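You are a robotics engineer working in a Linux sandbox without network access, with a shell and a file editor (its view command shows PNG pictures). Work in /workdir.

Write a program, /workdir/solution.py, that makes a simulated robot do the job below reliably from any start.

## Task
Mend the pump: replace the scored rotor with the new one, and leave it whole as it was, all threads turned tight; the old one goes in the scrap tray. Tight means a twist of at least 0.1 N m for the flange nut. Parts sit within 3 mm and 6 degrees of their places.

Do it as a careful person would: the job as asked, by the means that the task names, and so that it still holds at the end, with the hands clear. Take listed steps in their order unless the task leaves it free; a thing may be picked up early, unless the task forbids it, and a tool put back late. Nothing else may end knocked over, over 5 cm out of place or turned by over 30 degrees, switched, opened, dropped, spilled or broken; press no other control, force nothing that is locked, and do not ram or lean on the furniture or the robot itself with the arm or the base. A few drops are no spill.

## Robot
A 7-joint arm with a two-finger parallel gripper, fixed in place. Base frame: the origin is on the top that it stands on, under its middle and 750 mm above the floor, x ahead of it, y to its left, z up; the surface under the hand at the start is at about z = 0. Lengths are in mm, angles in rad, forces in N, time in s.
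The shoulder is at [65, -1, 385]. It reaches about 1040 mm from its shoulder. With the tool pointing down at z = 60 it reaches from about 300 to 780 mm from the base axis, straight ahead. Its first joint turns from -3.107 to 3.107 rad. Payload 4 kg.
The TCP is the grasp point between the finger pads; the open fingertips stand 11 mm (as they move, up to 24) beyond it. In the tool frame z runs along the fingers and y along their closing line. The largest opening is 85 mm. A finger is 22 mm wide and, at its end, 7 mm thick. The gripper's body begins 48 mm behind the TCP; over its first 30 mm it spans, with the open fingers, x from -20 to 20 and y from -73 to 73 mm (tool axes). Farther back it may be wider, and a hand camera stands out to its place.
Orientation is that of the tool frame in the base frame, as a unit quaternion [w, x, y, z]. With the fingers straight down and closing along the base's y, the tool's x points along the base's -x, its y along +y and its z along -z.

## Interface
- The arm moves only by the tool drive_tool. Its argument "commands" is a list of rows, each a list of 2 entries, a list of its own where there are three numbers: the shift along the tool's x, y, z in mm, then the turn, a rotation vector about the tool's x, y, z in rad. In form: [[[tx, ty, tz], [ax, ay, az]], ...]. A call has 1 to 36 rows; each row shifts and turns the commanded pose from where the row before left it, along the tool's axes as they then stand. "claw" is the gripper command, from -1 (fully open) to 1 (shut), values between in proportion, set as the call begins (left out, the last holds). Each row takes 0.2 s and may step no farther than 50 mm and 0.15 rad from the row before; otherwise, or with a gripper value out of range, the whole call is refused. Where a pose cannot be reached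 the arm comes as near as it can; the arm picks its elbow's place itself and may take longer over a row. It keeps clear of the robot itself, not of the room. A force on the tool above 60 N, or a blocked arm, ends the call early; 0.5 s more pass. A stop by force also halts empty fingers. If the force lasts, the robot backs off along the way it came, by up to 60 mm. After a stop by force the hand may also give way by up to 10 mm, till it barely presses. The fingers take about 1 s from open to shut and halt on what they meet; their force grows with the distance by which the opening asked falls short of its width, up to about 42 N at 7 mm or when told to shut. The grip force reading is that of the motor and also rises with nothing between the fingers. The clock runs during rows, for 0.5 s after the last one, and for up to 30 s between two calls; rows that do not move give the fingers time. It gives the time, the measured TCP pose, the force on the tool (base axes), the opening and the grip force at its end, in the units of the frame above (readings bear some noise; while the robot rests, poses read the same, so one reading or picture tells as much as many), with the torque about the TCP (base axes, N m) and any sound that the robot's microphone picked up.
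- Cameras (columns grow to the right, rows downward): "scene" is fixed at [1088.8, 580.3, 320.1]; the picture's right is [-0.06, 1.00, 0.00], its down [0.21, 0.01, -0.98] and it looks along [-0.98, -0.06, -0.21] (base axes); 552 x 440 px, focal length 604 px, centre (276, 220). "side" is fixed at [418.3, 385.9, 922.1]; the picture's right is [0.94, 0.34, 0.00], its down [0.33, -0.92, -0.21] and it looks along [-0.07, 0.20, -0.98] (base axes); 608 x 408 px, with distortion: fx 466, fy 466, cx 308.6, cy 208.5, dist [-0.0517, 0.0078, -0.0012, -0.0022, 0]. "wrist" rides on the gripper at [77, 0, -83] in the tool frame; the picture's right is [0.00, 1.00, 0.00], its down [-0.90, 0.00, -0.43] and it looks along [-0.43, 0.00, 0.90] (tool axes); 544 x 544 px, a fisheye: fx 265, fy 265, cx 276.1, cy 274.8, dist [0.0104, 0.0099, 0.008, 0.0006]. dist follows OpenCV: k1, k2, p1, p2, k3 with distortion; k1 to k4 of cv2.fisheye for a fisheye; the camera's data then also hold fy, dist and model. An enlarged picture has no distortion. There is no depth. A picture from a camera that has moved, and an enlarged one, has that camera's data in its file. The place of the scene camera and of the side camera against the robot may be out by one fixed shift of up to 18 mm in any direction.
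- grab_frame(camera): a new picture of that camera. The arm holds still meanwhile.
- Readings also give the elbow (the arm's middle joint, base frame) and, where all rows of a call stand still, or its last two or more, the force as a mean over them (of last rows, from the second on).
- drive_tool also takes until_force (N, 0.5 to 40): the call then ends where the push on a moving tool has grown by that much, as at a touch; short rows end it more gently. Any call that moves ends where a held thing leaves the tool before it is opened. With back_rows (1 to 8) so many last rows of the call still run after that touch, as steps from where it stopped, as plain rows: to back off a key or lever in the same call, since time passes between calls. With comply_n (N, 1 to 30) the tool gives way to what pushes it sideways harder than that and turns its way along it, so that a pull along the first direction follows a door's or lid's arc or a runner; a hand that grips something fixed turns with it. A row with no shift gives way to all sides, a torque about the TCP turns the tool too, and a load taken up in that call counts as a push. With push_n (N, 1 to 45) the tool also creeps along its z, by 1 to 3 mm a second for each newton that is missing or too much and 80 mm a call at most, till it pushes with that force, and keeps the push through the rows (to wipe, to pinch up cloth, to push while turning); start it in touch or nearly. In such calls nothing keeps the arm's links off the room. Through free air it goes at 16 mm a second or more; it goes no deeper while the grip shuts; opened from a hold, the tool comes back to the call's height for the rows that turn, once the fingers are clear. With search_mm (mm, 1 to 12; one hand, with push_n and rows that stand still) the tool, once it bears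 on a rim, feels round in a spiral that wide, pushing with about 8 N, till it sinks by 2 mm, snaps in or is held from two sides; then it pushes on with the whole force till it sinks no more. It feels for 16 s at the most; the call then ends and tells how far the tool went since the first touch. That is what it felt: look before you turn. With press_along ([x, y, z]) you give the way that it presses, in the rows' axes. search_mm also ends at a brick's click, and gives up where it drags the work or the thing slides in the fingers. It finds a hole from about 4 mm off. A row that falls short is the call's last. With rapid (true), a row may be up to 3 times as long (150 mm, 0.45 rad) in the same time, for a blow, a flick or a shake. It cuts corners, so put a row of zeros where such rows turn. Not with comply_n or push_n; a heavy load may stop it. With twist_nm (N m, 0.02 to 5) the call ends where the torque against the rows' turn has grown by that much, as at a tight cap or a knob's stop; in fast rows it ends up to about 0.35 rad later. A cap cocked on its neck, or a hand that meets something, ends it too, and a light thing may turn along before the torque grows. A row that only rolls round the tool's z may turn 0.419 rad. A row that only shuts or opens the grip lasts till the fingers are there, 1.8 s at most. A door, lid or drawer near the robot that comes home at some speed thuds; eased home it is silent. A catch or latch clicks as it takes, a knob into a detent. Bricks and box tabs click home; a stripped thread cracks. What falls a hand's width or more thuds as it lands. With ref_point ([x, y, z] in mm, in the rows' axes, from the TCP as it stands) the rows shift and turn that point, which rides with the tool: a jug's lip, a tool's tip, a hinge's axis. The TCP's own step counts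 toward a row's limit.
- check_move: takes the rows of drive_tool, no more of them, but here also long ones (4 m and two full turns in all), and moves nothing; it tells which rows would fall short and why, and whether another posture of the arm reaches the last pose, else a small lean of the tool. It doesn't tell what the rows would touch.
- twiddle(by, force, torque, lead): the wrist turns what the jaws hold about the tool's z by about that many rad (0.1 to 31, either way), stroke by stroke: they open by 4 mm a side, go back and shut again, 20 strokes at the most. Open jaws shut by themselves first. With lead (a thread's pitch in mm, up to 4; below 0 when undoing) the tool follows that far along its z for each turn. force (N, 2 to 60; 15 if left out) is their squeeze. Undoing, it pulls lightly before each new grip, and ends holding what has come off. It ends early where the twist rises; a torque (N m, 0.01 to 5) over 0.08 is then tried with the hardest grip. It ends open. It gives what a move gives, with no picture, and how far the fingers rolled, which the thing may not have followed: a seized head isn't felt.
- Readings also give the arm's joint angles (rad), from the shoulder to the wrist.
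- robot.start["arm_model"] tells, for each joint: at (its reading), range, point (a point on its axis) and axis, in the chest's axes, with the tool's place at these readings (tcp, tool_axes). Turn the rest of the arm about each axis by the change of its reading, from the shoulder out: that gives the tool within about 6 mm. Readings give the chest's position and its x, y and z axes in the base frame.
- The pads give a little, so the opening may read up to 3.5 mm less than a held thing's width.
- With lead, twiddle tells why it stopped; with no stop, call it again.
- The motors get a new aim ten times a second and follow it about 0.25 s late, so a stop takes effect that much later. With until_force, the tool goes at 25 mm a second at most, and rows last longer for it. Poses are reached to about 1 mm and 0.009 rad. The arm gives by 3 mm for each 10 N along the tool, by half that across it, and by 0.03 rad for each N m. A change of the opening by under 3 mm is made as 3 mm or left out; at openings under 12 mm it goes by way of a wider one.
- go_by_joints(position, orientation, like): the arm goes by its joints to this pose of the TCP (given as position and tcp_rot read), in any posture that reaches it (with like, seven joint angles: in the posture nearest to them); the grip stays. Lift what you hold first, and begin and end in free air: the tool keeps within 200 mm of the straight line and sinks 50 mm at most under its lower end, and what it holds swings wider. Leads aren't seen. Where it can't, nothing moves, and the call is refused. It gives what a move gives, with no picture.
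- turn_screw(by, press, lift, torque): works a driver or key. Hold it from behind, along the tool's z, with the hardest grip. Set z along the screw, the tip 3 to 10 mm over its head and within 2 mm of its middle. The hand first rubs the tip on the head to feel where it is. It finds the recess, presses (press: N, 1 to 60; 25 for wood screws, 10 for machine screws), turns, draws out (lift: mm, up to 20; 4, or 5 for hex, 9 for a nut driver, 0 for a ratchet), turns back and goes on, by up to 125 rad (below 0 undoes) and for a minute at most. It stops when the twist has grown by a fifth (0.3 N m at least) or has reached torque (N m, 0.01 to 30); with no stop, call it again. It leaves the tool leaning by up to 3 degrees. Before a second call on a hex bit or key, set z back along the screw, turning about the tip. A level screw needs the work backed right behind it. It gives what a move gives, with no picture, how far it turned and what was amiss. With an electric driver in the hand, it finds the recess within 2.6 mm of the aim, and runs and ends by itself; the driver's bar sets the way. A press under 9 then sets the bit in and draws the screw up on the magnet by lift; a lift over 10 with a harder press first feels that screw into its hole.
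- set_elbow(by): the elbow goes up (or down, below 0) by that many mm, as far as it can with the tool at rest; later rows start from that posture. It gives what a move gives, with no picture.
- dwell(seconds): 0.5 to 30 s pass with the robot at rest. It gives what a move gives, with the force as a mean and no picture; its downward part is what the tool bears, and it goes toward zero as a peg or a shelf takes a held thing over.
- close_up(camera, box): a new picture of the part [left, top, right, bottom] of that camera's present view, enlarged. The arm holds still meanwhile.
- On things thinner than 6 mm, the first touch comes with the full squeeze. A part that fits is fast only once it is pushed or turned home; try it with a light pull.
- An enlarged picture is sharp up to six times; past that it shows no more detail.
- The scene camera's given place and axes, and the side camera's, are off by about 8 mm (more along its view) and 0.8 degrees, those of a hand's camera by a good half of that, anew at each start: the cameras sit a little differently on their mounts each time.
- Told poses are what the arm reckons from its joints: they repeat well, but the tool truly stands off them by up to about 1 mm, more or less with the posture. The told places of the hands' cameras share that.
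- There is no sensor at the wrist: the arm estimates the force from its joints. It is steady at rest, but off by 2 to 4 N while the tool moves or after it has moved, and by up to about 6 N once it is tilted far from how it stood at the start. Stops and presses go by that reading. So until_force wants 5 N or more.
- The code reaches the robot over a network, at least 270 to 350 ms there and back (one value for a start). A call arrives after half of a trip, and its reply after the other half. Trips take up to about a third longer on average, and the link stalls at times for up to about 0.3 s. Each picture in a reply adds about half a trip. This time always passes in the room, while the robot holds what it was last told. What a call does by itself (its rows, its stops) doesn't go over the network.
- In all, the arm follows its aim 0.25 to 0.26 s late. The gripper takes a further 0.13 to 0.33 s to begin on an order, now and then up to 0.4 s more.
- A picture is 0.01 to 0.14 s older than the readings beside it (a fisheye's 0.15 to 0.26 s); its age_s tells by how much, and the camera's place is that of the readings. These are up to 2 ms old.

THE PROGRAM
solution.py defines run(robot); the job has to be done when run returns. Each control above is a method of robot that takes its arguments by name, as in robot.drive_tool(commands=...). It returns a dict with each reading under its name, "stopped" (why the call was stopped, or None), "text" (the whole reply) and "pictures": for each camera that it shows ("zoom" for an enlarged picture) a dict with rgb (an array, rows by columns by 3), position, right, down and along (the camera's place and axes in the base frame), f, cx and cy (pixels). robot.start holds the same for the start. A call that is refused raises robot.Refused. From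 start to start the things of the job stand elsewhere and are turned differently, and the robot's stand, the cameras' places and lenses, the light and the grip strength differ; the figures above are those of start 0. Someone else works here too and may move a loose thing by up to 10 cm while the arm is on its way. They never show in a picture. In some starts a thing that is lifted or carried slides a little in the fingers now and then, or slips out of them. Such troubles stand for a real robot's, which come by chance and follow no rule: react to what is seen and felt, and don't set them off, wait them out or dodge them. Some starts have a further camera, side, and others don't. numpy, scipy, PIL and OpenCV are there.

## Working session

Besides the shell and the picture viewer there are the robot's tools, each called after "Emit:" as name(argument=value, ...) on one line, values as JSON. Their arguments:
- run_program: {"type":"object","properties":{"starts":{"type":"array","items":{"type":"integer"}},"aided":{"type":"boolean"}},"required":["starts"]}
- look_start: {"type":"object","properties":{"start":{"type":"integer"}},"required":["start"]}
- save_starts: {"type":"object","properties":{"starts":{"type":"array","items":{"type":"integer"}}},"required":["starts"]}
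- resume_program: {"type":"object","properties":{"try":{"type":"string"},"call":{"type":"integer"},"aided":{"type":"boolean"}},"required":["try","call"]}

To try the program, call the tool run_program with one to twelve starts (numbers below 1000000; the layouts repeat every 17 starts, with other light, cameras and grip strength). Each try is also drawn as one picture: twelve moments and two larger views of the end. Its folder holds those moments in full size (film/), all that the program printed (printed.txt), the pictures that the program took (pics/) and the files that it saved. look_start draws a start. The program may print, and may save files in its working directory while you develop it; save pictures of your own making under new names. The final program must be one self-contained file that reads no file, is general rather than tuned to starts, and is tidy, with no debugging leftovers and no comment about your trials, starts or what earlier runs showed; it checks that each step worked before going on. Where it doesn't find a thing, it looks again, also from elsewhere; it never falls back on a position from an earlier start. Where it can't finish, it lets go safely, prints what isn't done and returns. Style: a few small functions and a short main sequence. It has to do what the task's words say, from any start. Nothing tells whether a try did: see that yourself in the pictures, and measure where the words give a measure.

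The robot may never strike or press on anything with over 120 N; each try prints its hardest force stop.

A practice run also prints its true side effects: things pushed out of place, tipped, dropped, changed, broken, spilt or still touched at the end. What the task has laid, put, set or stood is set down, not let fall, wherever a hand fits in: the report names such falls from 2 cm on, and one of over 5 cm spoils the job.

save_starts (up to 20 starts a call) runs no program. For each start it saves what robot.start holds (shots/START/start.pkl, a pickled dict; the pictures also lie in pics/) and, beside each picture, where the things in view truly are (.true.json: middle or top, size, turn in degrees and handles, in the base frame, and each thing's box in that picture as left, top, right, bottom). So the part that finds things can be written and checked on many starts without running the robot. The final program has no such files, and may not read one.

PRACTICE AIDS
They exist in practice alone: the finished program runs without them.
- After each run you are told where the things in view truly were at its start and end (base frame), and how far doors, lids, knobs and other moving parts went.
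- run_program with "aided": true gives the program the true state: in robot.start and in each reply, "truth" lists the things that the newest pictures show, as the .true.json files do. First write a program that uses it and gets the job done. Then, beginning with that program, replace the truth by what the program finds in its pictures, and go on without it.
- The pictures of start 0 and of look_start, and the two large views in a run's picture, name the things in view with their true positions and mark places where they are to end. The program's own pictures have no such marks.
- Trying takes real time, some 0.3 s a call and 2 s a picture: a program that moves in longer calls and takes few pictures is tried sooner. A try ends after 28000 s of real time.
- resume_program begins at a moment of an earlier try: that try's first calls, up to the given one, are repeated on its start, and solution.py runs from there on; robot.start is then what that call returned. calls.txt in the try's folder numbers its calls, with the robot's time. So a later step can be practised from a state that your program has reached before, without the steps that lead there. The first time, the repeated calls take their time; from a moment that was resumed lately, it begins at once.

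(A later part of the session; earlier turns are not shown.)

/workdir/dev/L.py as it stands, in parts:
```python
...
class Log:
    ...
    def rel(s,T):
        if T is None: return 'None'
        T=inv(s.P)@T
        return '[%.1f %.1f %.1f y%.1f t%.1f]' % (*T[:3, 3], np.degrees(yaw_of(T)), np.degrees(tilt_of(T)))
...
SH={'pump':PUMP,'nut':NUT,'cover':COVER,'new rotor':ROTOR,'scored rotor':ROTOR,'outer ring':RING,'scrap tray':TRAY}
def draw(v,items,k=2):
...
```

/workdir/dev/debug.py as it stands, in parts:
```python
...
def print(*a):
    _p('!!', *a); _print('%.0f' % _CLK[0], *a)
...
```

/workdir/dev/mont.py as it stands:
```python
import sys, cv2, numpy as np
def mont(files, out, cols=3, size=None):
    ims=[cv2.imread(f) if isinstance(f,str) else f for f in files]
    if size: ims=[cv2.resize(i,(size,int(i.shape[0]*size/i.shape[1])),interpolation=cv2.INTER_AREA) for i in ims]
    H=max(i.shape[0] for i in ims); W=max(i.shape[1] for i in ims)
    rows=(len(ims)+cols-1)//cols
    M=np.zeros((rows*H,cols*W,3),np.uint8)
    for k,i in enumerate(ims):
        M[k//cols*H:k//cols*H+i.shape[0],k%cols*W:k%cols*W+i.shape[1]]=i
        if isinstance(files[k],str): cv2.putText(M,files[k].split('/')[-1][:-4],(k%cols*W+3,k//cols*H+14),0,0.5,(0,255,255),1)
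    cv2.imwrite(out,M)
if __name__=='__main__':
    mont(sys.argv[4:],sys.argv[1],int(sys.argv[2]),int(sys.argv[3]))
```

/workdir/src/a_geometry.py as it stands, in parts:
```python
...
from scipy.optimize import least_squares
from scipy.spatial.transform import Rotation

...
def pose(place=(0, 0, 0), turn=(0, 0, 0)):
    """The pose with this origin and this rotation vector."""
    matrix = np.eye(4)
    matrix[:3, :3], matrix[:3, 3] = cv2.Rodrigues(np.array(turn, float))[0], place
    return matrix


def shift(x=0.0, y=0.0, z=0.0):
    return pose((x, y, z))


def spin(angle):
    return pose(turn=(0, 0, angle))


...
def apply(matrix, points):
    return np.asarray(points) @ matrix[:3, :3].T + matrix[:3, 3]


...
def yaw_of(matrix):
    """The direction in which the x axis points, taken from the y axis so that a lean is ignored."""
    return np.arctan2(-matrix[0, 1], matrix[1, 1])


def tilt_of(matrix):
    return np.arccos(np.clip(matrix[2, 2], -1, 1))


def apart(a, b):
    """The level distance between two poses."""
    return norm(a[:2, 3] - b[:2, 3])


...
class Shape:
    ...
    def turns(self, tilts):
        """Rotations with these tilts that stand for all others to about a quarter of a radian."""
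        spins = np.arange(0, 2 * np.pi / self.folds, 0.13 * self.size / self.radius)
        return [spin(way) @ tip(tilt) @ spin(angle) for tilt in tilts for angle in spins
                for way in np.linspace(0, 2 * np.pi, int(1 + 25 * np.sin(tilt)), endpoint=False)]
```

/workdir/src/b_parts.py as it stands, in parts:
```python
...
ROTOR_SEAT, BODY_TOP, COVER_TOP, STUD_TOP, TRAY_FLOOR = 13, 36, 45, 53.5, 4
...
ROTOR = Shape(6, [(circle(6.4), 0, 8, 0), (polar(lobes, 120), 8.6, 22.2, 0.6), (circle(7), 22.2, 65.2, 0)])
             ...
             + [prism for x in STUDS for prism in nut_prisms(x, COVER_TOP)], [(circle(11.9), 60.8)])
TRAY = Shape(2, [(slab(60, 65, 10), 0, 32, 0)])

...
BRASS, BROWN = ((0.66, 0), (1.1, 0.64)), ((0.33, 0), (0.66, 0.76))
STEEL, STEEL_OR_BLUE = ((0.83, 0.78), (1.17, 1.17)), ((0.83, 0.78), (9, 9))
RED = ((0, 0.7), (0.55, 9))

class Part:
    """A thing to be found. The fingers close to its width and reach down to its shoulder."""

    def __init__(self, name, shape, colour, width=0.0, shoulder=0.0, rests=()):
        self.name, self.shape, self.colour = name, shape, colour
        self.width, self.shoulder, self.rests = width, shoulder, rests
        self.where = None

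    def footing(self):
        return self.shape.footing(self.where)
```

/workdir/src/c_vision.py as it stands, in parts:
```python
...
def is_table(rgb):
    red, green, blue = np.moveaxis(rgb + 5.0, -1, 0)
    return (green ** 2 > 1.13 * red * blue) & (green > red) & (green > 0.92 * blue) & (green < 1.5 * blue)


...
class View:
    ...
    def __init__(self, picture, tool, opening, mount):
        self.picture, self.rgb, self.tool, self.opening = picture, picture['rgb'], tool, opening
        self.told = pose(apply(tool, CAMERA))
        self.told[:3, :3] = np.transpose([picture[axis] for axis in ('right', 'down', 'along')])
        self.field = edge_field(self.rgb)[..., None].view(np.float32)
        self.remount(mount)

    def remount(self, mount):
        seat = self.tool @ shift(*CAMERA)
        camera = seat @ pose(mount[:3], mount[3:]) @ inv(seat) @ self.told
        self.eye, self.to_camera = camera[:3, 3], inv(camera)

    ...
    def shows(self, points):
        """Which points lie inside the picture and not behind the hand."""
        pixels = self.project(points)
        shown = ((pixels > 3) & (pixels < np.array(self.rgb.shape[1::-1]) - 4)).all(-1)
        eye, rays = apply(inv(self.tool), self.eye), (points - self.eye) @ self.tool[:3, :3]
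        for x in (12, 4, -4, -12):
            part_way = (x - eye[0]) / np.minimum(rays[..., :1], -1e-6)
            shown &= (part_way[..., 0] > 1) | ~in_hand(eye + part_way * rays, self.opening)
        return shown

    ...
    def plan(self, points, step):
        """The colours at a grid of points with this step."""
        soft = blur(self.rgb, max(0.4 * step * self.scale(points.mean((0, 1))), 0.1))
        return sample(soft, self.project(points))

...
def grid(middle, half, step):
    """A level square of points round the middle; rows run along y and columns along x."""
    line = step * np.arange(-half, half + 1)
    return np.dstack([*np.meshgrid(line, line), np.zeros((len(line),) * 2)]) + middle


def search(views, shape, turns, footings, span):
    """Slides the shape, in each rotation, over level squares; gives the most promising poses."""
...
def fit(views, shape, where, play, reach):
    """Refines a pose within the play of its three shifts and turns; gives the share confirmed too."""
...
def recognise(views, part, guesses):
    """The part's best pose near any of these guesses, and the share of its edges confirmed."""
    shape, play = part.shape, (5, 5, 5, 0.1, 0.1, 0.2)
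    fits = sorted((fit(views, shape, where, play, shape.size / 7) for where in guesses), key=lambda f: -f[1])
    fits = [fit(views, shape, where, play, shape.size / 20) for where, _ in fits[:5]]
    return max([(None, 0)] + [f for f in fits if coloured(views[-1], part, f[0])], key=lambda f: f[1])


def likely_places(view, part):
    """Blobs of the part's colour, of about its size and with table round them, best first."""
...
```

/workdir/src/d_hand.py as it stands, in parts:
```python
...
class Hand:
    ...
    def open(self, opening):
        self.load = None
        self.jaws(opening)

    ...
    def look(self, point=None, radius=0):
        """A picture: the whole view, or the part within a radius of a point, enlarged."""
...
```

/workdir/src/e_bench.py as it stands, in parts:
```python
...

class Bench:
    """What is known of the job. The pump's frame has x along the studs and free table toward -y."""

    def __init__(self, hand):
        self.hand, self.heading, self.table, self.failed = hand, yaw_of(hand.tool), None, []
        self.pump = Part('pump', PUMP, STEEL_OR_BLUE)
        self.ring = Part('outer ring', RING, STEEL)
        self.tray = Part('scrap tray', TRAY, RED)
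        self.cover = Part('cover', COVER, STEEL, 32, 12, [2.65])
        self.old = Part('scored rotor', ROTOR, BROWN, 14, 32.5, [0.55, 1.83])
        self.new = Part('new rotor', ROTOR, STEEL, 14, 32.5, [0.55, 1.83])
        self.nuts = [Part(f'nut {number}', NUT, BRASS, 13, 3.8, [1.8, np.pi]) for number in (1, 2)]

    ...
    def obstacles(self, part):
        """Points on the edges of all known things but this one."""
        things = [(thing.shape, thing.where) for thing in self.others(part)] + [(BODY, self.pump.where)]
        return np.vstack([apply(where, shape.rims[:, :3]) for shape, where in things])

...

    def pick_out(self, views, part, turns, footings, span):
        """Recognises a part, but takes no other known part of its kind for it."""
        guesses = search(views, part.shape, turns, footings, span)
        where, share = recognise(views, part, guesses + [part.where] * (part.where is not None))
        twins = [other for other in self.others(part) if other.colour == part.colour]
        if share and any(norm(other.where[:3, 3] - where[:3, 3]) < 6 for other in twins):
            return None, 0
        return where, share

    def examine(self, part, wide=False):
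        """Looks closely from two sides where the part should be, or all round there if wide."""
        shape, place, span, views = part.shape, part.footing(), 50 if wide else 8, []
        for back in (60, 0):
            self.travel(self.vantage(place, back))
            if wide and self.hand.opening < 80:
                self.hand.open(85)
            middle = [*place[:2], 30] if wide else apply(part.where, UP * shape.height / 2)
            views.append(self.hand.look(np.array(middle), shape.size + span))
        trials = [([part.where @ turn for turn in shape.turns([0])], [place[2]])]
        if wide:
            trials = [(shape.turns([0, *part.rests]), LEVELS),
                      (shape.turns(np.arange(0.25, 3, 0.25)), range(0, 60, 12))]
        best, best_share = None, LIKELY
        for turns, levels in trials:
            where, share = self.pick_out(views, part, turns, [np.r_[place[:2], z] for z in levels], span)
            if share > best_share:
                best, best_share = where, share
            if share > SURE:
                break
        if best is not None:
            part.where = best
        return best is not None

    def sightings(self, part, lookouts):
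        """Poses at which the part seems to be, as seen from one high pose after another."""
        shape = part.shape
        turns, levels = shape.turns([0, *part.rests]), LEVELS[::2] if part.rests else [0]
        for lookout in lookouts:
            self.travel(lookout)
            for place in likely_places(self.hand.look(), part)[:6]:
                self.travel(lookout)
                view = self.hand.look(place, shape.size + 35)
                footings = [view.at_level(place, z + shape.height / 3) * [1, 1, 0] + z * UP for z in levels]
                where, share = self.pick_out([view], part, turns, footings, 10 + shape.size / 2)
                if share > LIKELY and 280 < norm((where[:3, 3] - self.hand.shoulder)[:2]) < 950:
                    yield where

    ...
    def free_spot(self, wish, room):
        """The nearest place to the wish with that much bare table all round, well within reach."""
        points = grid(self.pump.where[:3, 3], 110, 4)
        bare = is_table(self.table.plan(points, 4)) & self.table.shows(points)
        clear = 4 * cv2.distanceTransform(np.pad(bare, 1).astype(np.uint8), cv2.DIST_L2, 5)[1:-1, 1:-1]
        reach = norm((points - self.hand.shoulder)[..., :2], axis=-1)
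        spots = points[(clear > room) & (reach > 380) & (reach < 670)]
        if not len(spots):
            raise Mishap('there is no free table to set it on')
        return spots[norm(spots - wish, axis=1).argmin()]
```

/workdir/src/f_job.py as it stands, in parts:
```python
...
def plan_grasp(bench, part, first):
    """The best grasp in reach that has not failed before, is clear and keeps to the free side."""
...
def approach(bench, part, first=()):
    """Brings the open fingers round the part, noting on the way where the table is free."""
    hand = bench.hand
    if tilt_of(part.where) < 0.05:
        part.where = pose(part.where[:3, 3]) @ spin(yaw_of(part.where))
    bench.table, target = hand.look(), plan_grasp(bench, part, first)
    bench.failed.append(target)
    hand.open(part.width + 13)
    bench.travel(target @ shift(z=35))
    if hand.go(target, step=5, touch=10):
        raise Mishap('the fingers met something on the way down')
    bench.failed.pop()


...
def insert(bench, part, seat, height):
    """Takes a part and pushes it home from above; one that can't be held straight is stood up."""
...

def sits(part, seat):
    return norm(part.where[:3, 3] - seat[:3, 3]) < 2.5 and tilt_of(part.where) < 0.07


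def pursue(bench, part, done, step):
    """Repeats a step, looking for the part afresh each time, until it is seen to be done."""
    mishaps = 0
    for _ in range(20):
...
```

```bash
cd /workdir; for s in 2 7 12; do echo == $s; grep -A12 "see scored" runs/016_start$s/trace.txt | cut -c1-330 | head -8; done; echo == 16; awk '$1>300 && $1<420' runs/016_start16/trace.txt | cut -c1-200;  awk '$1>640' runs/016_start16/trace.txt | cut -c1-200 | head -60
```

```text
== 2
602   see scored rotor [50, 51] n 6 [-0.3 -1.8 15.2 y59.4 t0.5] 0.50 cpu 17 call 162
615  hold scored rotor [-23.1 -1.2 -54.7 y40.3 t28.7] w 14.0 45.3 call 168
623   see scrap tray [53] n 15 [183.1 32.7 -7.2 y89.0 t13.4] 0.81 cpu 18 call 172
632    call 177 [166.3 29.1 65.1 y15.5 t28.6] F [-1.3, 0.2, 0.5] w 14.0 44.8 stopped in row 6: the force on the tool changed by as much as was asked; the commanded pose now lies on the row's line, as far along as the tool got []
640   see scored rotor [54, 55] n 6 [171.9 30.2 5.5 y59.7 t0.3] 0.67 cpu 18 call 184
647   see scrap tray [56, 57] n 16 [199.4 33.3 -18.3 y180.0 t14.5] 0.52 cpu 19 call 190
658  hold scored rotor [-23.3 -0.8 -55.0 y39.4 t28.7] w 14.0 44.6 call 197
663   see scrap tray [59] n 15 [195.4 32.6 -38.3 y0.0 t4.2] 0.83 cpu 19 call 201
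== 7
606   see scored rotor [46, 47] n 6 [-0.0 -0.1 13.0 y60.0 t0.2] 0.61 cpu 14 call 157
619  hold scored rotor [-23.2 0.0 -54.8 y36.1 t28.8] w 14.0 36.9 call 163
627   see scrap tray [49] n 15 [198.7 30.3 -12.4 y91.6 t6.1] 0.79 cpu 14 call 167
636    call 172 [182.3 24.7 62.9 y20.3 t28.7] F [0.5, 0.2, 1.8] w 14.0 37.2 stopped in row 5: the force on the tool changed by as much as was asked; the commanded pose now lies on the row's line, as far along as the tool got []
644   see scored rotor [50, 51] n 6 [187.3 26.4 5.1 y119.9 t0.3] 0.74 cpu 15 call 179
651   see scrap tray [52, 53] n 16 [205.7 35.0 -25.0 y90.2 t7.4] 0.63 cpu 15 call 185
663  hold scored rotor [-23.5 0.1 -54.3 y100.5 t28.6] w 14.0 36.3 call 192
666   see scrap tray [55] n 15 [196.2 31.5 -41.8 y-0.1 t4.1] 0.82 cpu 16 call 195
== 12
618   see scored rotor [50, 51] n 6 [-0.2 -0.6 14.3 y-0.1 t0.4] 0.66 cpu 17 call 160
630  hold scored rotor [-23.8 0.1 -55.3 y-13.1 t28.7] w 14.0 25.5 call 166
638   see scrap tray [53] n 15 [199.3 18.9 -4.6 y0.1 t0.2] 0.95 cpu 18 call 170
647    call 175 [183.1 15.0 65.1 y15.1 t28.9] F [0.9, 2.0, 2.3] w 14.0 25.9 stopped in row 8: the force on the tool changed by as much as was asked; the commanded pose now lies on the row's line, as far along as the tool got []
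655   see scored rotor [54, 55] n 6 [189.1 16.6 4.7 y0.3 t0.2] 0.77 cpu 18 call 182
663   see scrap tray [56, 57] n 16 [202.7 21.6 -4.4 y0.5 t2.3] 0.74 cpu 19 call 188
674  hold scored rotor [-23.7 0.1 -54.8 y-13.0 t28.9] w 14.0 25.5 call 195
678   see scrap tray [59] n 15 [199.8 29.2 -13.5 y89.3 t2.3] 0.78 cpu 19 call 199
== 16
303    call 85 [-49.5 -0.2 84.2 y-140.8 t0.1] F [-0.8, -1.3, -1.0] w 12.8 33.5 it has come off its thread and is still held ['fingers rolled: -8.378']
304  hold nut 1 [-0.1 -0.0 -28.2 y90.0 t0.0] w 12.8 33.8 call 86
306   see nut 1 [36] n 18 [-50.4 -0.2 62.8 y-50.9 t0.1] 0.92 cpu 16 call 88
306   grasp [0.5 -0.1 -26.9 y89.9 t0.0]
313    call 89 [-71.3 -71.9 90.1 y-13.8 t0.3] F [-1.3, -0.1, 0.1] w 0.0 25.9 stopped in row 30: the held thing left the tool; the commanded pose is now the measured one []
313 !! nut 1: it slipped out of the fingers
320   see nut 1 [37, 38] n 8 None 0.00 cpu 17 call 94
327   see nut 1 [39, 40] n 50 [-71.0 -67.1 -2.1 y-29.4 t0.2] 0.79 cpu 30 call 99
345   see nut 1 [41, 42] n 8 [-70.9 -68.0 -0.3 y30.0 t0.7] 0.84 cpu 31 call 103
345 DONE take_off call 103
350   see nut 2 [43, 44] n 8 [49.8 0.9 43.4 y0.3 t0.5] 0.89 cpu 31 call 107
651  hold scored rotor [-23.5 -0.4 -54.4 y-18.9 t28.8] w 14.1 33.9 call 180
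659   see scrap tray [63] n 15 [201.6 18.8 -5.4 y0.0 t0.2] 0.94 cpu 36 call 184
668    call 189 [186.0 13.3 64.9 y21.9 t28.9] F [-1.0, -1.1, -0.9] w 14.1 33.7 stopped in row 7: the force on the tool changed by as much as was asked; the commanded pose now lies on the row's line, a
676   see scored rotor [64, 65] n 6 [191.6 15.2 4.2 y60.3 t0.2] 0.70 cpu 36 call 196
684   see scrap tray [66, 67] n 16 [202.0 19.7 -4.6 y0.3 t2.7] 0.80 cpu 37 call 202
693  hold scored rotor [-23.2 -0.1 -54.5 y34.7 t28.7] w 14.1 33.0 call 208
698   see scrap tray [69] n 15 [198.6 21.5 -4.5 y0.0 t0.5] 0.97 cpu 37 call 212
708    call 217 [183.6 15.1 63.3 y22.6 t28.6] F [-0.2, -1.1, -0.7] w 14.1 34.2 stopped in row 9: the force on the tool changed by as much as was asked; the commanded pose now lies on the row's line, a
717   see scored rotor [70, 71] n 6 [187.3 16.3 4.9 y120.0 t0.2] 0.72 cpu 37 call 225
725   see scrap tray [72, 73] n 16 [200.1 21.8 -5.6 y0.1 t2.2] 0.82 cpu 38 call 231
736  hold scored rotor [-23.2 -0.1 -54.5 y98.5 t28.6] w 14.1 33.7 call 238
741   see scrap tray [75] n 15 [200.4 21.4 -6.6 y1.4 t5.5] 0.83 cpu 38 call 242
750    call 247 [184.9 15.2 63.5 y22.4 t28.9] F [-1.0, -1.3, -1.7] w 14.1 34.0 stopped in row 6: the force on the tool changed by as much as was asked; the commanded pose now lies on the row's line, a
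758   see scored rotor [76, 77] n 6 [190.2 16.7 4.1 y120.1 t0.1] 0.69 cpu 39 call 254
766   see scrap tray [78, 79] n 16 [200.5 21.4 -5.8 y0.5 t2.8] 0.65 cpu 39 call 260
775  hold scored rotor [-23.4 -0.2 -54.8 y99.1 t28.6] w 14.1 33.9 call 266
780   see scrap tray [81] n 15 [199.8 20.2 -8.5 y0.1 t0.2] 0.97 cpu 39 call 270
789    call 275 [184.1 14.2 63.6 y22.1 t28.7] F [0.3, -1.7, -1.0] w 14.1 34.1 stopped in row 7: the force on the tool changed by as much as was asked; the commanded pose now lies on the row's line, as
797   see scored rotor [82, 83] n 6 [189.2 16.0 5.8 y120.1 t0.3] 0.69 cpu 40 call 282
805   see scrap tray [84, 85] n 16 [199.8 20.1 -5.8 y0.2 t1.9] 0.80 cpu 40 call 288
816  hold scored rotor [-23.3 -0.2 -55.2 y98.5 t28.7] w 14.1 34.1 call 295
821   see scrap tray [87] n 15 [200.0 20.2 -8.6 y0.2 t0.3] 0.97 cpu 41 call 299
830    call 304 [184.1 14.2 65.3 y22.1 t28.6] F [-0.4, -2.1, -0.7] w 14.1 33.9 stopped in row 6: the force on the tool changed by as much as was asked; the commanded pose now lies on the row's line, a
838   see scored rotor [88, 89] n 6 [189.8 16.2 5.2 y119.6 t0.1] 0.73 cpu 41 call 311
846   see scrap tray [90, 91] n 16 [200.0 21.3 -5.2 y0.5 t2.7] 0.70 cpu 42 call 317
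857  hold scored rotor [-23.0 -0.3 -54.2 y98.5 t28.7] w 14.1 33.9 call 324
862   see scrap tray [93] n 15 [200.4 21.2 -6.9 y1.4 t5.5] 0.84 cpu 42 call 328
871    call 333 [184.7 15.0 64.0 y22.3 t28.7] F [-1.2, -1.8, -2.1] w 14.1 33.6 stopped in row 6: the force on the tool changed by as much as was asked; the commanded pose now lies on the row's line, a
879   see scored rotor [94, 95] n 6 [189.7 16.8 4.0 y179.7 t0.3] 0.71 cpu 43 call 340
887   see scrap tray [96, 97] n 16 [200.8 21.5 -6.0 y0.6 t3.2] 0.69 cpu 43 call 346
897  hold scored rotor [-23.2 -0.2 -54.7 y160.3 t28.7] w 14.1 33.6 call 352
901   see scrap tray [99] n 15 [200.0 20.1 -8.5 y0.1 t0.3] 0.96 cpu 44 call 356
910    call 361 [184.3 13.9 63.5 y22.3 t28.7] F [-0.3, -1.6, -0.8] w 14.1 33.9 stopped in row 6: the force on the tool changed by as much as was asked; the commanded pose now lies on the row's line, a
918   see scored rotor [100, 101] n 6 [189.8 15.7 4.5 y-119.7 t0.3] 0.71 cpu 44 call 368
926   see scrap tray [102, 103] n 16 [200.2 21.4 -5.2 y0.5 t2.6] 0.75 cpu 45 call 374
937  hold scored rotor [-22.9 -0.3 -54.8 y-145.5 t28.7] w 14.1 34.2 call 381
942   see scrap tray [105] n 15 [200.5 21.1 -6.9 y1.5 t5.4] 0.83 cpu 45 call 385
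951    call 390 [184.2 14.8 63.6 y22.3 t28.8] F [-1.1, -0.7, -3.1] w 14.1 34.0 stopped in row 8: the force on the tool changed by as much as was asked; the commanded pose now lies on the row's line, a
959   see scored rotor [106, 107] n 6 [190.0 16.7 3.6 y-119.6 t0.3] 0.70 cpu 45 call 397
967   see scrap tray [108, 109] n 16 [200.5 21.3 -5.6 y0.5 t3.4] 0.72 cpu 46 call 403
976  hold scored rotor [-23.1 -0.4 -54.8 y-145.0 t28.6] w 14.1 33.8 call 409
981   see scrap tray [111] n 15 [199.9 20.1 -8.4 y0.2 t0.1] 0.96 cpu 46 call 413
990    call 418 [184.4 14.0 63.2 y21.9 t28.6] F [-0.9, -1.3, 0.5] w 14.1 34.0 stopped in row 6: the force on the tool changed by as much as was asked; the commanded pose now lies on the row's line, as
999   see scored rotor [112, 113] n 6 [189.4 16.0 4.3 y-59.8 t0.3] 0.70 cpu 47 call 425
1006   see scrap tray [114, 115] n 16 [200.2 21.2 -5.8 y0.3 t2.6] 0.83 cpu 47 call 431
1018  hold scored rotor [-23.3 -0.2 -55.0 y-80.8 t28.8] w 14.1 33.6 call 438
1022   see scrap tray [117] n 15 [200.3 20.3 -8.1 y0.1 t0.3] 0.97 cpu 47 call 442
1032    call 447 [184.2 13.7 63.7 y22.4 t28.6] F [0.1, -0.5, -0.2] w 14.1 33.6 stopped in row 6: the force on the tool changed by as much as was asked; the commanded pose now lies on the row's line, a
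1040   see scored rotor [118, 119] n 6 [188.8 15.8 4.2 y-59.9 t0.2] 0.72 cpu 48 call 454
1048   see scrap tray [120, 121] n 16 [200.3 21.3 -5.9 y0.5 t2.8] 0.81 cpu 49 call 460
1059  hold scored rotor [-23.1 -0.3 -54.8 y-81.1 t28.7] w 14.1 33.6 call 467
1063   see scrap tray [123] n 15 [200.1 20.2 -8.5 y0.2 t0.3] 0.97 cpu 49 call 471
1072    call 476 [184.3 14.2 63.4 y22.3 t28.7] F [0.6, -0.7, -1.4] w 14.1 33.9 stopped in row 5: the force on the tool changed by as much as was asked; the commanded pose now lies on the row's line, a
1080   see scored rotor [124, 125] n 6 [189.8 16.0 5.2 y0.0 t0.4] 0.69 cpu 49 call 483
1088   see scrap tray [126, 127] n 16 [200.1 21.4 -5.5 y0.4 t3.2] 0.72 cpu 50 call 489
1099  hold scored rotor [-23.4 -0.2 -54.8 y-20.2 t28.7] w 14.1 33.6 call 496
1104   see scrap tray [129] n 15 [200.6 21.2 -6.7 y1.4 t5.5] 0.84 cpu 50 call 500
1113    call 505 [185.2 15.0 64.5 y22.6 t28.8] F [-0.7, -0.6, -2.6] w 14.1 34.2 stopped in row 6: the force on the tool changed by as much as was asked; the commanded pose now lies on the row's line, 
1121   see scored rotor [130, 131] n 6 [190.2 17.2 4.0 y-0.1 t0.3] 0.68 cpu 51 call 512
1129   see scrap tray [132, 133] n 16 [200.2 21.2 -5.6 y0.3 t2.9] 0.82 cpu 51 call 518
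```

```bash
cd /workdir; cat > dev/sub.py <<'E'
def sub(p,pairs):
    s=open('/workdir/'+p).read()
    for a,b in pairs:
        assert s.count(a)==1,(p,a,s.count(a))
        s=s.replace(a,b)
    open('/workdir/'+p,'w').write(s)
E
python3 - <<'E'
import sys; sys.path.insert(0,'dev')
from sub import sub
sub('src/b_parts.py',[("0, 32, 0)])","0, 31, 0)])"),
("rests=()):","rests=(), play=LOOSE):"),
("self.width, self.shoulder, self.rests = width, shoulder, rests","self.width, self.shoulder, self.rests, self.play = width, shoulder, rests, play"),
("\n\nclass Part:","\n# How far a fit may shift and turn a guess.\nLOOSE, LEVEL = (5, 5, 5, 0.1, 0.1, 0.2), (5, 5, 1e-3, 1e-5, 1e-5, 0.2)\n\n\nclass Part:")])
sub('src/c_vision.py',[("shape, play = part.shape, (5, 5, 5, 0.1, 0.1, 0.2)","shape, play = part.shape, part.play"),
("        self.remount(mount)\n\n    def remount","        self.floor = -np.inf\n        self.remount(mount)\n\n    def remount"),
("lie inside the picture and not behind the hand.","lie inside the picture, above its floor and not behind the hand."),
("        eye, rays = apply(inv(self.tool)","        shown &= points[..., 2] > self.floor\n        eye, rays = apply(inv(self.tool)"),
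])
sub('src/e_bench.py',[("TRAY, RED)","TRAY, RED, play=LEVEL)"),
("self.hand, self.heading, self.table, self.failed = hand, yaw_of(hand.tool), None, []",
 "self.hand, self.heading, self.failed = hand, yaw_of(hand.tool), []\n        self.table = grid(hand.shoulder * [1, 1, 0], 200, 4)\n        self.bare = np.zeros(self.table.shape[:2], bool)"),
("""            views.append(self.hand.look(np.array(middle), shape.size + span))
""","""            views.append(self.hand.look(np.array(middle), shape.size + span))
            if not wide and sits(part, self.pump.where @ shift(z=ROTOR_SEAT)):
                views[-1].floor = BODY_TOP - 4
"""),
("likely_places(self.hand.look(), part)","likely_places(self.survey(), part)"),
("    def pick_out(",'''    def survey(self):
        """Takes a whole picture and notes where it shows bare table."""
        view = self.hand.look()
        shown = view.shows(self.table) & (norm(self.table - view.eye, axis=-1) < 1.8 * view.eye[2])
        self.bare[shown] = is_table(view.plan(self.table, 4))[shown]
        return view

    def pick_out('''),
("""        points = grid(self.pump.where[:3, 3], 110, 4)
        bare = is_table(self.table.plan(points, 4)) & self.table.shows(points)
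        clear = 4 * cv2.distanceTransform(np.pad(bare, 1).astype(np.uint8), cv2.DIST_L2, 5)[1:-1, 1:-1]
        reach = norm((points - self.hand.shoulder)[..., :2], axis=-1)
        spots = points[(clear > room) & (reach > 380) & (reach < 670)]
""","""        clear = 4 * cv2.distanceTransform(self.bare.astype(np.uint8), cv2.DIST_L2, 5)
        reach = norm((self.table - self.hand.shoulder)[..., :2], axis=-1)
        spots = self.table[(clear > room) & (reach > 380) & (reach < 670)]
        spots = spots[KDTree(self.obstacles(self.hand.load)[:, :2]).query(spots[:, :2])[0] > room]
"""),
("\n\nclass Bench:",'''

def sits(part, seat):
    return norm(part.where[:3, 3] - seat[:3, 3]) < 2.5 and tilt_of(part.where) < 0.07


class Bench:'''),
])
sub('src/f_job.py',[('''def sits(part, seat):
    return norm(part.where[:3, 3] - seat[:3, 3]) < 2.5 and tilt_of(part.where) < 0.07


''',''),
("    bench.table, target = hand.look(), plan_grasp(bench, part, first)\n","    bench.survey()\n    target = plan_grasp(bench, part, first)\n")])
sub('src/a_geometry.py',[("from scipy.spatial.transform","from scipy.spatial import KDTree\nfrom scipy.spatial.transform")])
E
cat > dev/u2.py <<'E'
import sys,time; sys.path.insert(0,'dev')
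from L import *
part=Part('t',TRAY,RED,play=LEVEL)
for name in ['016_start%d'%s for s in (2,4,6,7,9,11,12,16)]:
    lg=Log(name); out=[]
    for i,e in enumerate(lg.L[:70]):
        for n,(T,s),ids,fo,span in e['res']:
            if n=='scrap tray' and T is not None:
                views=[lg.v(j) for j in ids]
                W,s=recognise(views,part,search(views,TRAY,TRAY.turns([0]),[fo[0]*[1,1,0]],max(span,20))); out.append('%s %.2f'%(lg.rel(W)[:-10],s))
    print(name[4:],*out[:5])
    for i,e in enumerate(lg.L):
        for n,(T,s),ids,fo,span in e['res']:
            if 'rotor' in n and T is not None and apart(T,lg.P)<3 and T[2,3]<20 and len(ids)==2:
                views=[lg.v(j) for j in ids]
                for v in views: v.floor=32
                p=Part('r',ROTOR,BROWN if 'sc' in n else STEEL); G=lg.P@shift(z=13)
                W,s2=recognise(views,p,search(views,ROTOR,[G@t for t in ROTOR.turns([0])],[ROTOR.footing(G)],8)+[G]); print('      ',n,lg.rel(T),'%.2f'%s,lg.rel(W),'%.2f'%s2)
E
OMP_NUM_THREADS=1 python3 dev/u2.py
```

```text
start2 [199.1 19.0 0.0  0.72 [200.2 19.7 0.0 y 0.93 [200.2 20.1 -0.0 y 1.00 [198.0 19.5 0.0  0.71 [200.1 20.1 -0.0 y 0.99
       scored rotor [-0.3 -1.8 15.2 y59.4 t0.5] 0.50 [-0.4 -1.9 15.2 y-0.4 t0.6] 0.57
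start4 [199.4 19.0 0.0 y 0.69 [200.2 19.2 0.0 y 0.94 [200.1 19.1 -0.0 y 1.00 [199.9 19.4 -0.0 y 0.96
       scored rotor [-0.2 -0.4 13.8 y0.2 t0.2] 0.64 [-0.2 -0.4 13.8 y0.2 t0.2] 0.72
       new rotor [0.2 -1.2 14.8 y59.6 t0.3] 0.61 [0.2 -1.2 14.8 y59.6 t0.3] 0.72
start6 [199.9 20.5 -0.0 y 0.71 [200.3 20.5 0.0 y 0.90 [200.5 20.1 0.0 y 0.99 [200.5 20.3 0.0 y 0.93
       scored rotor [-0.2 -0.5 14.3 y-0.3 t0.4] 0.65 [-0.2 -0.6 14.3 y59.7 t0.4] 0.74
       new rotor [0.2 -0.3 14.1 y179.7 t0.3] 0.66 [0.3 -0.3 14.1 y59.7 t0.3] 0.78
start7 [198.7 19.5 0.0  0.66 [200.0 20.1 0.0  0.95 [200.1 20.3 -0.0 y 1.00 [200.0 20.2 0.0 y 0.93 [199.9 20.2 0.0 y 1.00
       scored rotor [-0.0 -0.1 13.0 y60.0 t0.2] 0.61 [-0.0 -0.1 13.1 y0.1 t0.2] 0.72
start9 [199.3 20.3 0.0 y 0.73 [199.8 20.7 -0.0 y 0.93 [200.3 20.7 -0.0 y 0.99 [199.9 20.6 -0.0  0.85
       scored rotor [-0.2 -0.4 14.8 y60.1 t0.8] 0.60 [-0.1 -0.5 14.7 y60.0 t0.7] 0.68
       new rotor [0.2 -0.0 14.2 y60.1 t0.6] 0.66 [0.1 -0.1 14.2 y60.0 t0.6] 0.75
start11 [198.3 22.8 0.0  0.59 [200.1 19.9 -0.0 y-1 0.75 [200.5 19.3 -0.0 y 1.00 [200.3 19.7 -0.0 y1 0.66
       scored rotor [-0.4 -0.0 13.5 y60.0 t0.3] 0.62 [-0.4 0.0 13.5 y60.0 t0.3] 0.71
       new rotor [-0.1 0.5 12.5 y60.6 t0.3] 0.63 [-0.0 0.5 12.6 y60.5 t0.3] 0.72
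start12 [198.7 22.2 0.0  0.60 [200.5 20.0 0.0 y 0.93 [200.4 20.3 -0.0 y 1.00 [200.3 20.7 0.0 y 0.95 [200.3 20.4 -0.0 y 1.00
       scored rotor [-0.2 -0.6 14.3 y-0.1 t0.4] 0.66 [-0.3 -0.7 14.3 y-0.2 t0.4] 0.75
start16 [199.9 19.5 -0.0 y 0.75 [199.9 20.5 -0.0  0.95 [200.1 20.2 -0.0  0.99 [200.0 20.2 -0.0  0.94 [200.2 20.3 -0.0 y 0.99
       scored rotor [-0.3 -0.8 15.0 y0.5 t0.4] 0.62 [-0.2 -0.9 15.1 y60.3 t0.3] 0.71
```

```bash
cd /workdir; python3 - <<'E'
import sys; sys.path.insert(0,'dev')
from L import *
b=Log('016_start2'); T=b.L[51]['res'][0][1][0]; G=b.P@shift(z=13)
def f(lg,i,T):
    v=lg.v(i); v.floor=32
    return cv2.resize(draw(v,[(ROTOR,T)]),(800,800),interpolation=cv2.INTER_AREA)
mont([f(b,50,T),f(b,51,T),f(b,50,G),f(b,51,G)],'pics/m.png',2)
vs=[b.v(50),b.v(51)]
for v in vs: v.floor=32
for r in (2,1,.5): W,s=fit(vs,ROTOR,G,LOOSE,r); print(b.rel(W),s)
E
grep -E "mount|see nut|see cover" runs/016_start2/trace.txt | head -30
```

```text
[-0.4 -0.4 13.8 y-0.1 t0.5] 0.5921052631578947
[-0.3 -0.1 13.3 y-0.2 t0.3] 0.5964523281596452
[-0.3 -0.1 13.3 y-0.3 t0.3] 0.5916114790286976
42   mount [-3.16  -2.005 -0.462  0.004 -0.009 -0.005] [325.5 536.8 0.0 y44.9 t0.0] 0.37
42   mount [-3.287 -1.88  -0.512  0.004 -0.009 -0.004] [325.5 536.8 0.0 y44.9 t0.0] 0.36
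42   mount [-3.296 -1.9   -0.534  0.004 -0.009 -0.004] [325.5 536.8 0.0 y45.0 t0.0] 0.35
82   see nut 1 [21, 22] n 8 [-49.9 -0.2 45.1 y59.8 t0.8] 0.91 cpu 11 call 48
167   see nut 1 [24, 25] n 8 [-50.1 0.8 46.7 y70.1 t0.6] 0.89 cpu 11 call 59
252   see nut 1 [27, 28] n 8 [-50.3 0.3 50.1 y129.5 t0.5] 0.87 cpu 12 call 71
291   see nut 1 [30] n 18 [-50.7 0.0 63.2 y-50.5 t0.2] 0.91 cpu 12 call 80
315   see nut 1 [31, 32] n 8 [-79.8 -96.0 -0.3 y59.7 t0.4] 0.87 cpu 13 call 91
320   see nut 2 [33, 34] n 8 [49.9 -0.5 45.2 y60.2 t0.3] 0.90 cpu 14 call 95
402   see nut 2 [36, 37] n 8 [49.7 0.8 46.5 y109.0 t0.8] 0.86 cpu 14 call 106
487   see nut 2 [39, 40] n 8 [49.9 0.3 50.1 y108.7 t0.6] 0.92 cpu 15 call 118
542   see nut 2 [42] n 18 [49.5 0.2 63.4 y-71.8 t0.3] 0.91 cpu 15 call 127
566   see nut 2 [43, 44] n 8 [79.5 -96.4 -0.4 y0.1 t0.3] 0.88 cpu 15 call 138
570   see cover [45, 46] n 16 [-0.0 -0.3 36.4 y179.9 t0.4] 0.70 cpu 16 call 142
598   see cover [48, 49] n 16 [0.3 -124.2 -0.6 y180.0 t0.2] 0.88 cpu 17 call 158
```

View /workdir/pics/m.png

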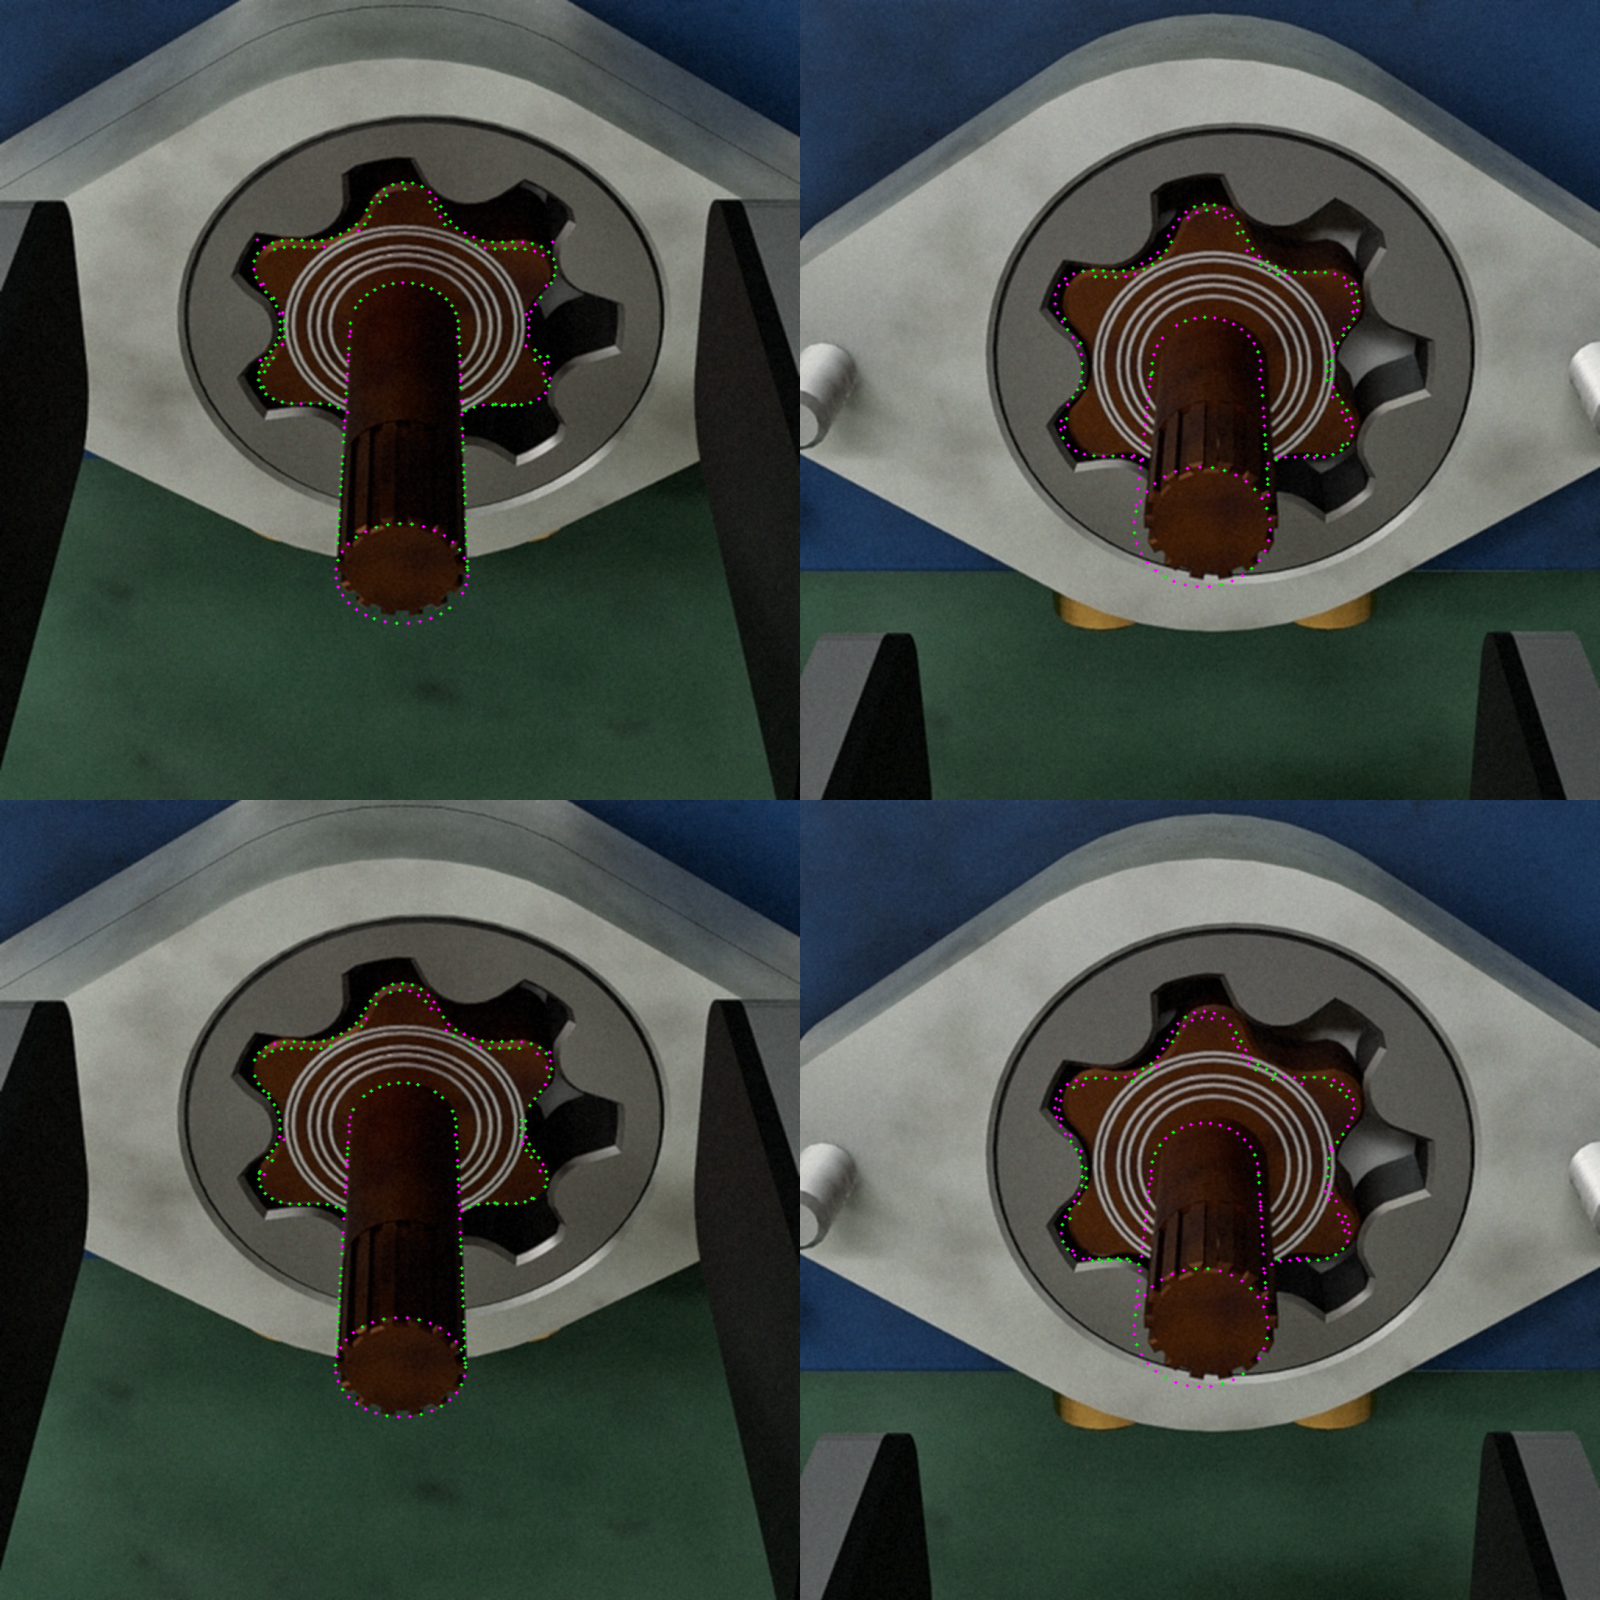

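```bash
cd /workdir; cat > dev/u3.py <<'E'
import sys,time; sys.path.insert(0,'dev')
from L import *
for name in ['016_start%d'%s for s in (2,4,11)]:
    lg=Log(name)
    for i,e in enumerate(lg.L[:90]):
        for n,(T,s),ids,fo,span in e['res']:
            if len(ids)==2 and T is not None and s>=.5 and 'tray' not in n:
                sh=SH[n.rstrip(' 12')]; R=inv(lg.P)@T; z=R[2,3]
                lv=[l for l in (0,4,13,36) if abs(z-l)<2.5]
                if not lv: continue
                G=pose([*T[:2,3],lv[0]])@spin(yaw_of(T)); out=[]
                for j in ids:
                    v=lg.v(j); W,s1=fit([v],sh,G,LEVEL,1.5); out.append(((inv(lg.P)@W)[:2,3],s1,lg.P[:3,:3].T@(np.array(v.picture['position'])-v.told[:3,3])))
                print(name[4:],'%12s'%n,ids,'z %.1f s %.2f'%(z-lv[0],s),'singles %.2f %.2f'%(out[0][1],out[1][1]),'d',out[1][0]-out[0][0],'told',out[0][2],out[1][2])
E
OMP_NUM_THREADS=1 python3 dev/u3.py
```

```text
start2    new rotor [15, 16] z 0.4 s 0.77 singles 0.78 0.74 d [-0.17 -0.09] told [-0.4  -0.54 -0.47] [-0.33 -0.61 -0.77]
start2        nut 1 [31, 32] z -0.3 s 0.87 singles 0.81 0.89 d [-0.06  0.11] told [-0.02 -0.65 -0.54] [ 0.12 -0.36 -0.44]
start2        nut 2 [43, 44] z -0.4 s 0.88 singles 0.83 0.93 d [0.17 0.12] told [-0.31 -0.44 -0.84] [-0.38 -0.42 -0.76]
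start2        cover [45, 46] z 0.4 s 0.70 singles 0.77 0.72 d [ 0.62 -0.34] told [ 0.19 -0.44 -1.04] [-0.38 -0.28 -0.76]
start2        cover [48, 49] z -0.6 s 0.88 singles 0.90 0.89 d [-0.01  0.32] told [-0.36 -0.27 -0.96] [-0.08 -0.41 -0.76]
start2 scored rotor [50, 51] z 2.2 s 0.50 singles 0.44 0.62 d [-0.91  0.07] told [-0.46 -0.57 -0.4 ] [ 0.46  0.21 -1.2 ]
start2 scored rotor [54, 55] z 1.5 s 0.67 singles 0.69 0.65 d [0.51 0.24] told [ 0.05 -0.57 -1.14] [-0.47 -0.8  -0.38]
start4    new rotor [16, 17] z -0.1 s 0.76 singles 0.80 0.76 d [0.3  0.06] told [-0.52 -0.13 -0.66] [-0.75 -0.41 -0.62]
start4        nut 1 [32, 33] z -1.1 s 0.85 singles 0.80 0.92 d [0.34 0.32] told [-0.39 -0.44 -0.64] [-0.75 -0.23 -0.34]
start4        nut 2 [44, 45] z -1.5 s 0.78 singles 0.83 0.91 d [0.51 0.58] told [-0.26 -0.26 -0.88] [-0.69 -0.4  -0.67]
start4        cover [46, 47] z -0.4 s 0.74 singles 0.77 0.81 d [0.24 0.43] told [-0.32 -0.41 -0.52] [-0.46 -0.55 -0.52]
start4        cover [49, 50] z -0.4 s 0.92 singles 0.91 0.94 d [0.11 0.18] told [-0.37 -0.29 -0.74] [-0.39 -0.22 -0.84]
start4 scored rotor [51, 52] z 0.8 s 0.64 singles 0.66 0.64 d [ 0.27 -0.37] told [-0.36 -0.56 -0.62] [-0.37 -0.29 -0.44]
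start4 scored rotor [55, 56] z 0.1 s 0.70 singles 0.72 0.66 d [-0.04  0.01] told [-0.45 -0.34 -0.75] [-0.46 -0.23 -0.63]
start4    new rotor [59, 60] z 0.8 s 0.81 singles 0.79 0.77 d [ 0.13 -0.31] told [-0.59 -0.77 -0.56] [-0.45 -0.2  -0.86]
start4    new rotor [62, 63] z -0.8 s 0.70 singles 0.81 0.77 d [0.47 0.36] told [-0.24 -0.13 -0.66] [-0.73 -0.49 -0.86]
start4    new rotor [66, 67] z 1.8 s 0.61 singles 0.69 0.71 d [ 0.34 -0.82] told [-0.73 -0.28 -0.86] [-0.67  0.5  -0.36]
start4        cover [68, 69] z -0.5 s 0.91 singles 0.91 0.91 d [0.44 0.18] told [-0.04 -0.28 -1.06] [-0.45 -0.34 -0.32]
start4        cover [72, 73] z -0.3 s 0.76 singles 0.75 0.78 d [0.34 0.41] told [-0.33 -0.45 -0.68] [-0.44 -0.66 -0.28]
start4        nut 1 [74, 75] z -1.3 s 0.78 singles 0.83 0.91 d [0.54 0.47] told [-0.24 -0.23 -0.58] [-0.37 -0.31 -0.18]
start4        nut 2 [86, 87] z -1.3 s 0.86 singles 0.82 0.94 d [0.17 0.4 ] told [-0.31 -0.5  -0.6 ] [-0.16 -0.36 -0.7 ]
start11    new rotor [21, 22] z -0.3 s 0.76 singles 0.83 0.76 d [0.25 0.22] told [-0.   -0.78 -0.99] [ 0.1  -1.18 -1.29]
start11        nut 1 [37, 38] z -0.2 s 0.77 singles 0.83 0.90 d [0.52 0.09] told [ 0.07 -0.78 -1.09] [-0.35 -1.27 -0.98]
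start11        nut 2 [49, 50] z -0.9 s 0.86 singles 0.80 0.90 d [0.04 0.32] told [ 0.12 -0.8  -1.1 ] [ 0.42 -0.9  -0.8 ]
start11        cover [51, 52] z 0.2 s 0.76 singles 0.76 0.76 d [ 0.45 -0.14] told [ 0.12 -0.6  -1.2 ] [-0.25 -0.78 -0.89]
start11        cover [54, 55] z -0.8 s 0.89 singles 0.90 0.94 d [0.24 0.49] told [ 0.02 -0.8  -0.9 ] [ 0.62 -0.1  -0.8 ]
start11 scored rotor [56, 57] z 0.5 s 0.62 singles 0.62 0.66 d [ 0.32 -0.17] told [ 0.23 -0.52 -1.11] [ 0.23 -0.82 -0.91]
start11 scored rotor [60, 61] z -0.4 s 0.64 singles 0.73 0.75 d [0.58 0.21] told [ 0.05 -0.67 -0.93] [-0.24 -0.85 -1.63]
start11    new rotor [64, 65] z -0.1 s 0.64 singles 0.82 0.74 d [0.66 0.13] told [ 0.38 -0.37 -1.08] [-0.15 -0.8  -0.8 ]
start11    new rotor [67, 68] z -0.4 s 0.76 singles 0.81 0.76 d [0.31 0.21] told [ 0.15 -0.7  -1.1 ] [ 0.14 -0.9  -0.9 ]
start11    new rotor [71, 72] z -0.5 s 0.63 singles 0.67 0.70 d [0.19 0.3 ] told [ 0.02 -0.57 -0.88] [ 0.02 -0.87 -0.68]
start11        cover [73, 74] z -0.6 s 0.91 singles 0.92 0.89 d [0.35 0.26] told [ 0.28 -0.64 -1.12] [ 0.08 -0.94 -0.72]
start11        cover [77, 78] z -0.0 s 0.79 singles 0.77 0.78 d [0.29 0.02] told [ 0.09 -0.6  -1.1 ] [-0.02 -0.5  -1.1 ]
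start11        nut 1 [79, 80] z -0.6 s 0.86 singles 0.85 0.90 d [0.29 0.19] told [-0.02 -0.6  -1.  ] [ 0.08 -0.7  -0.9 ]
```

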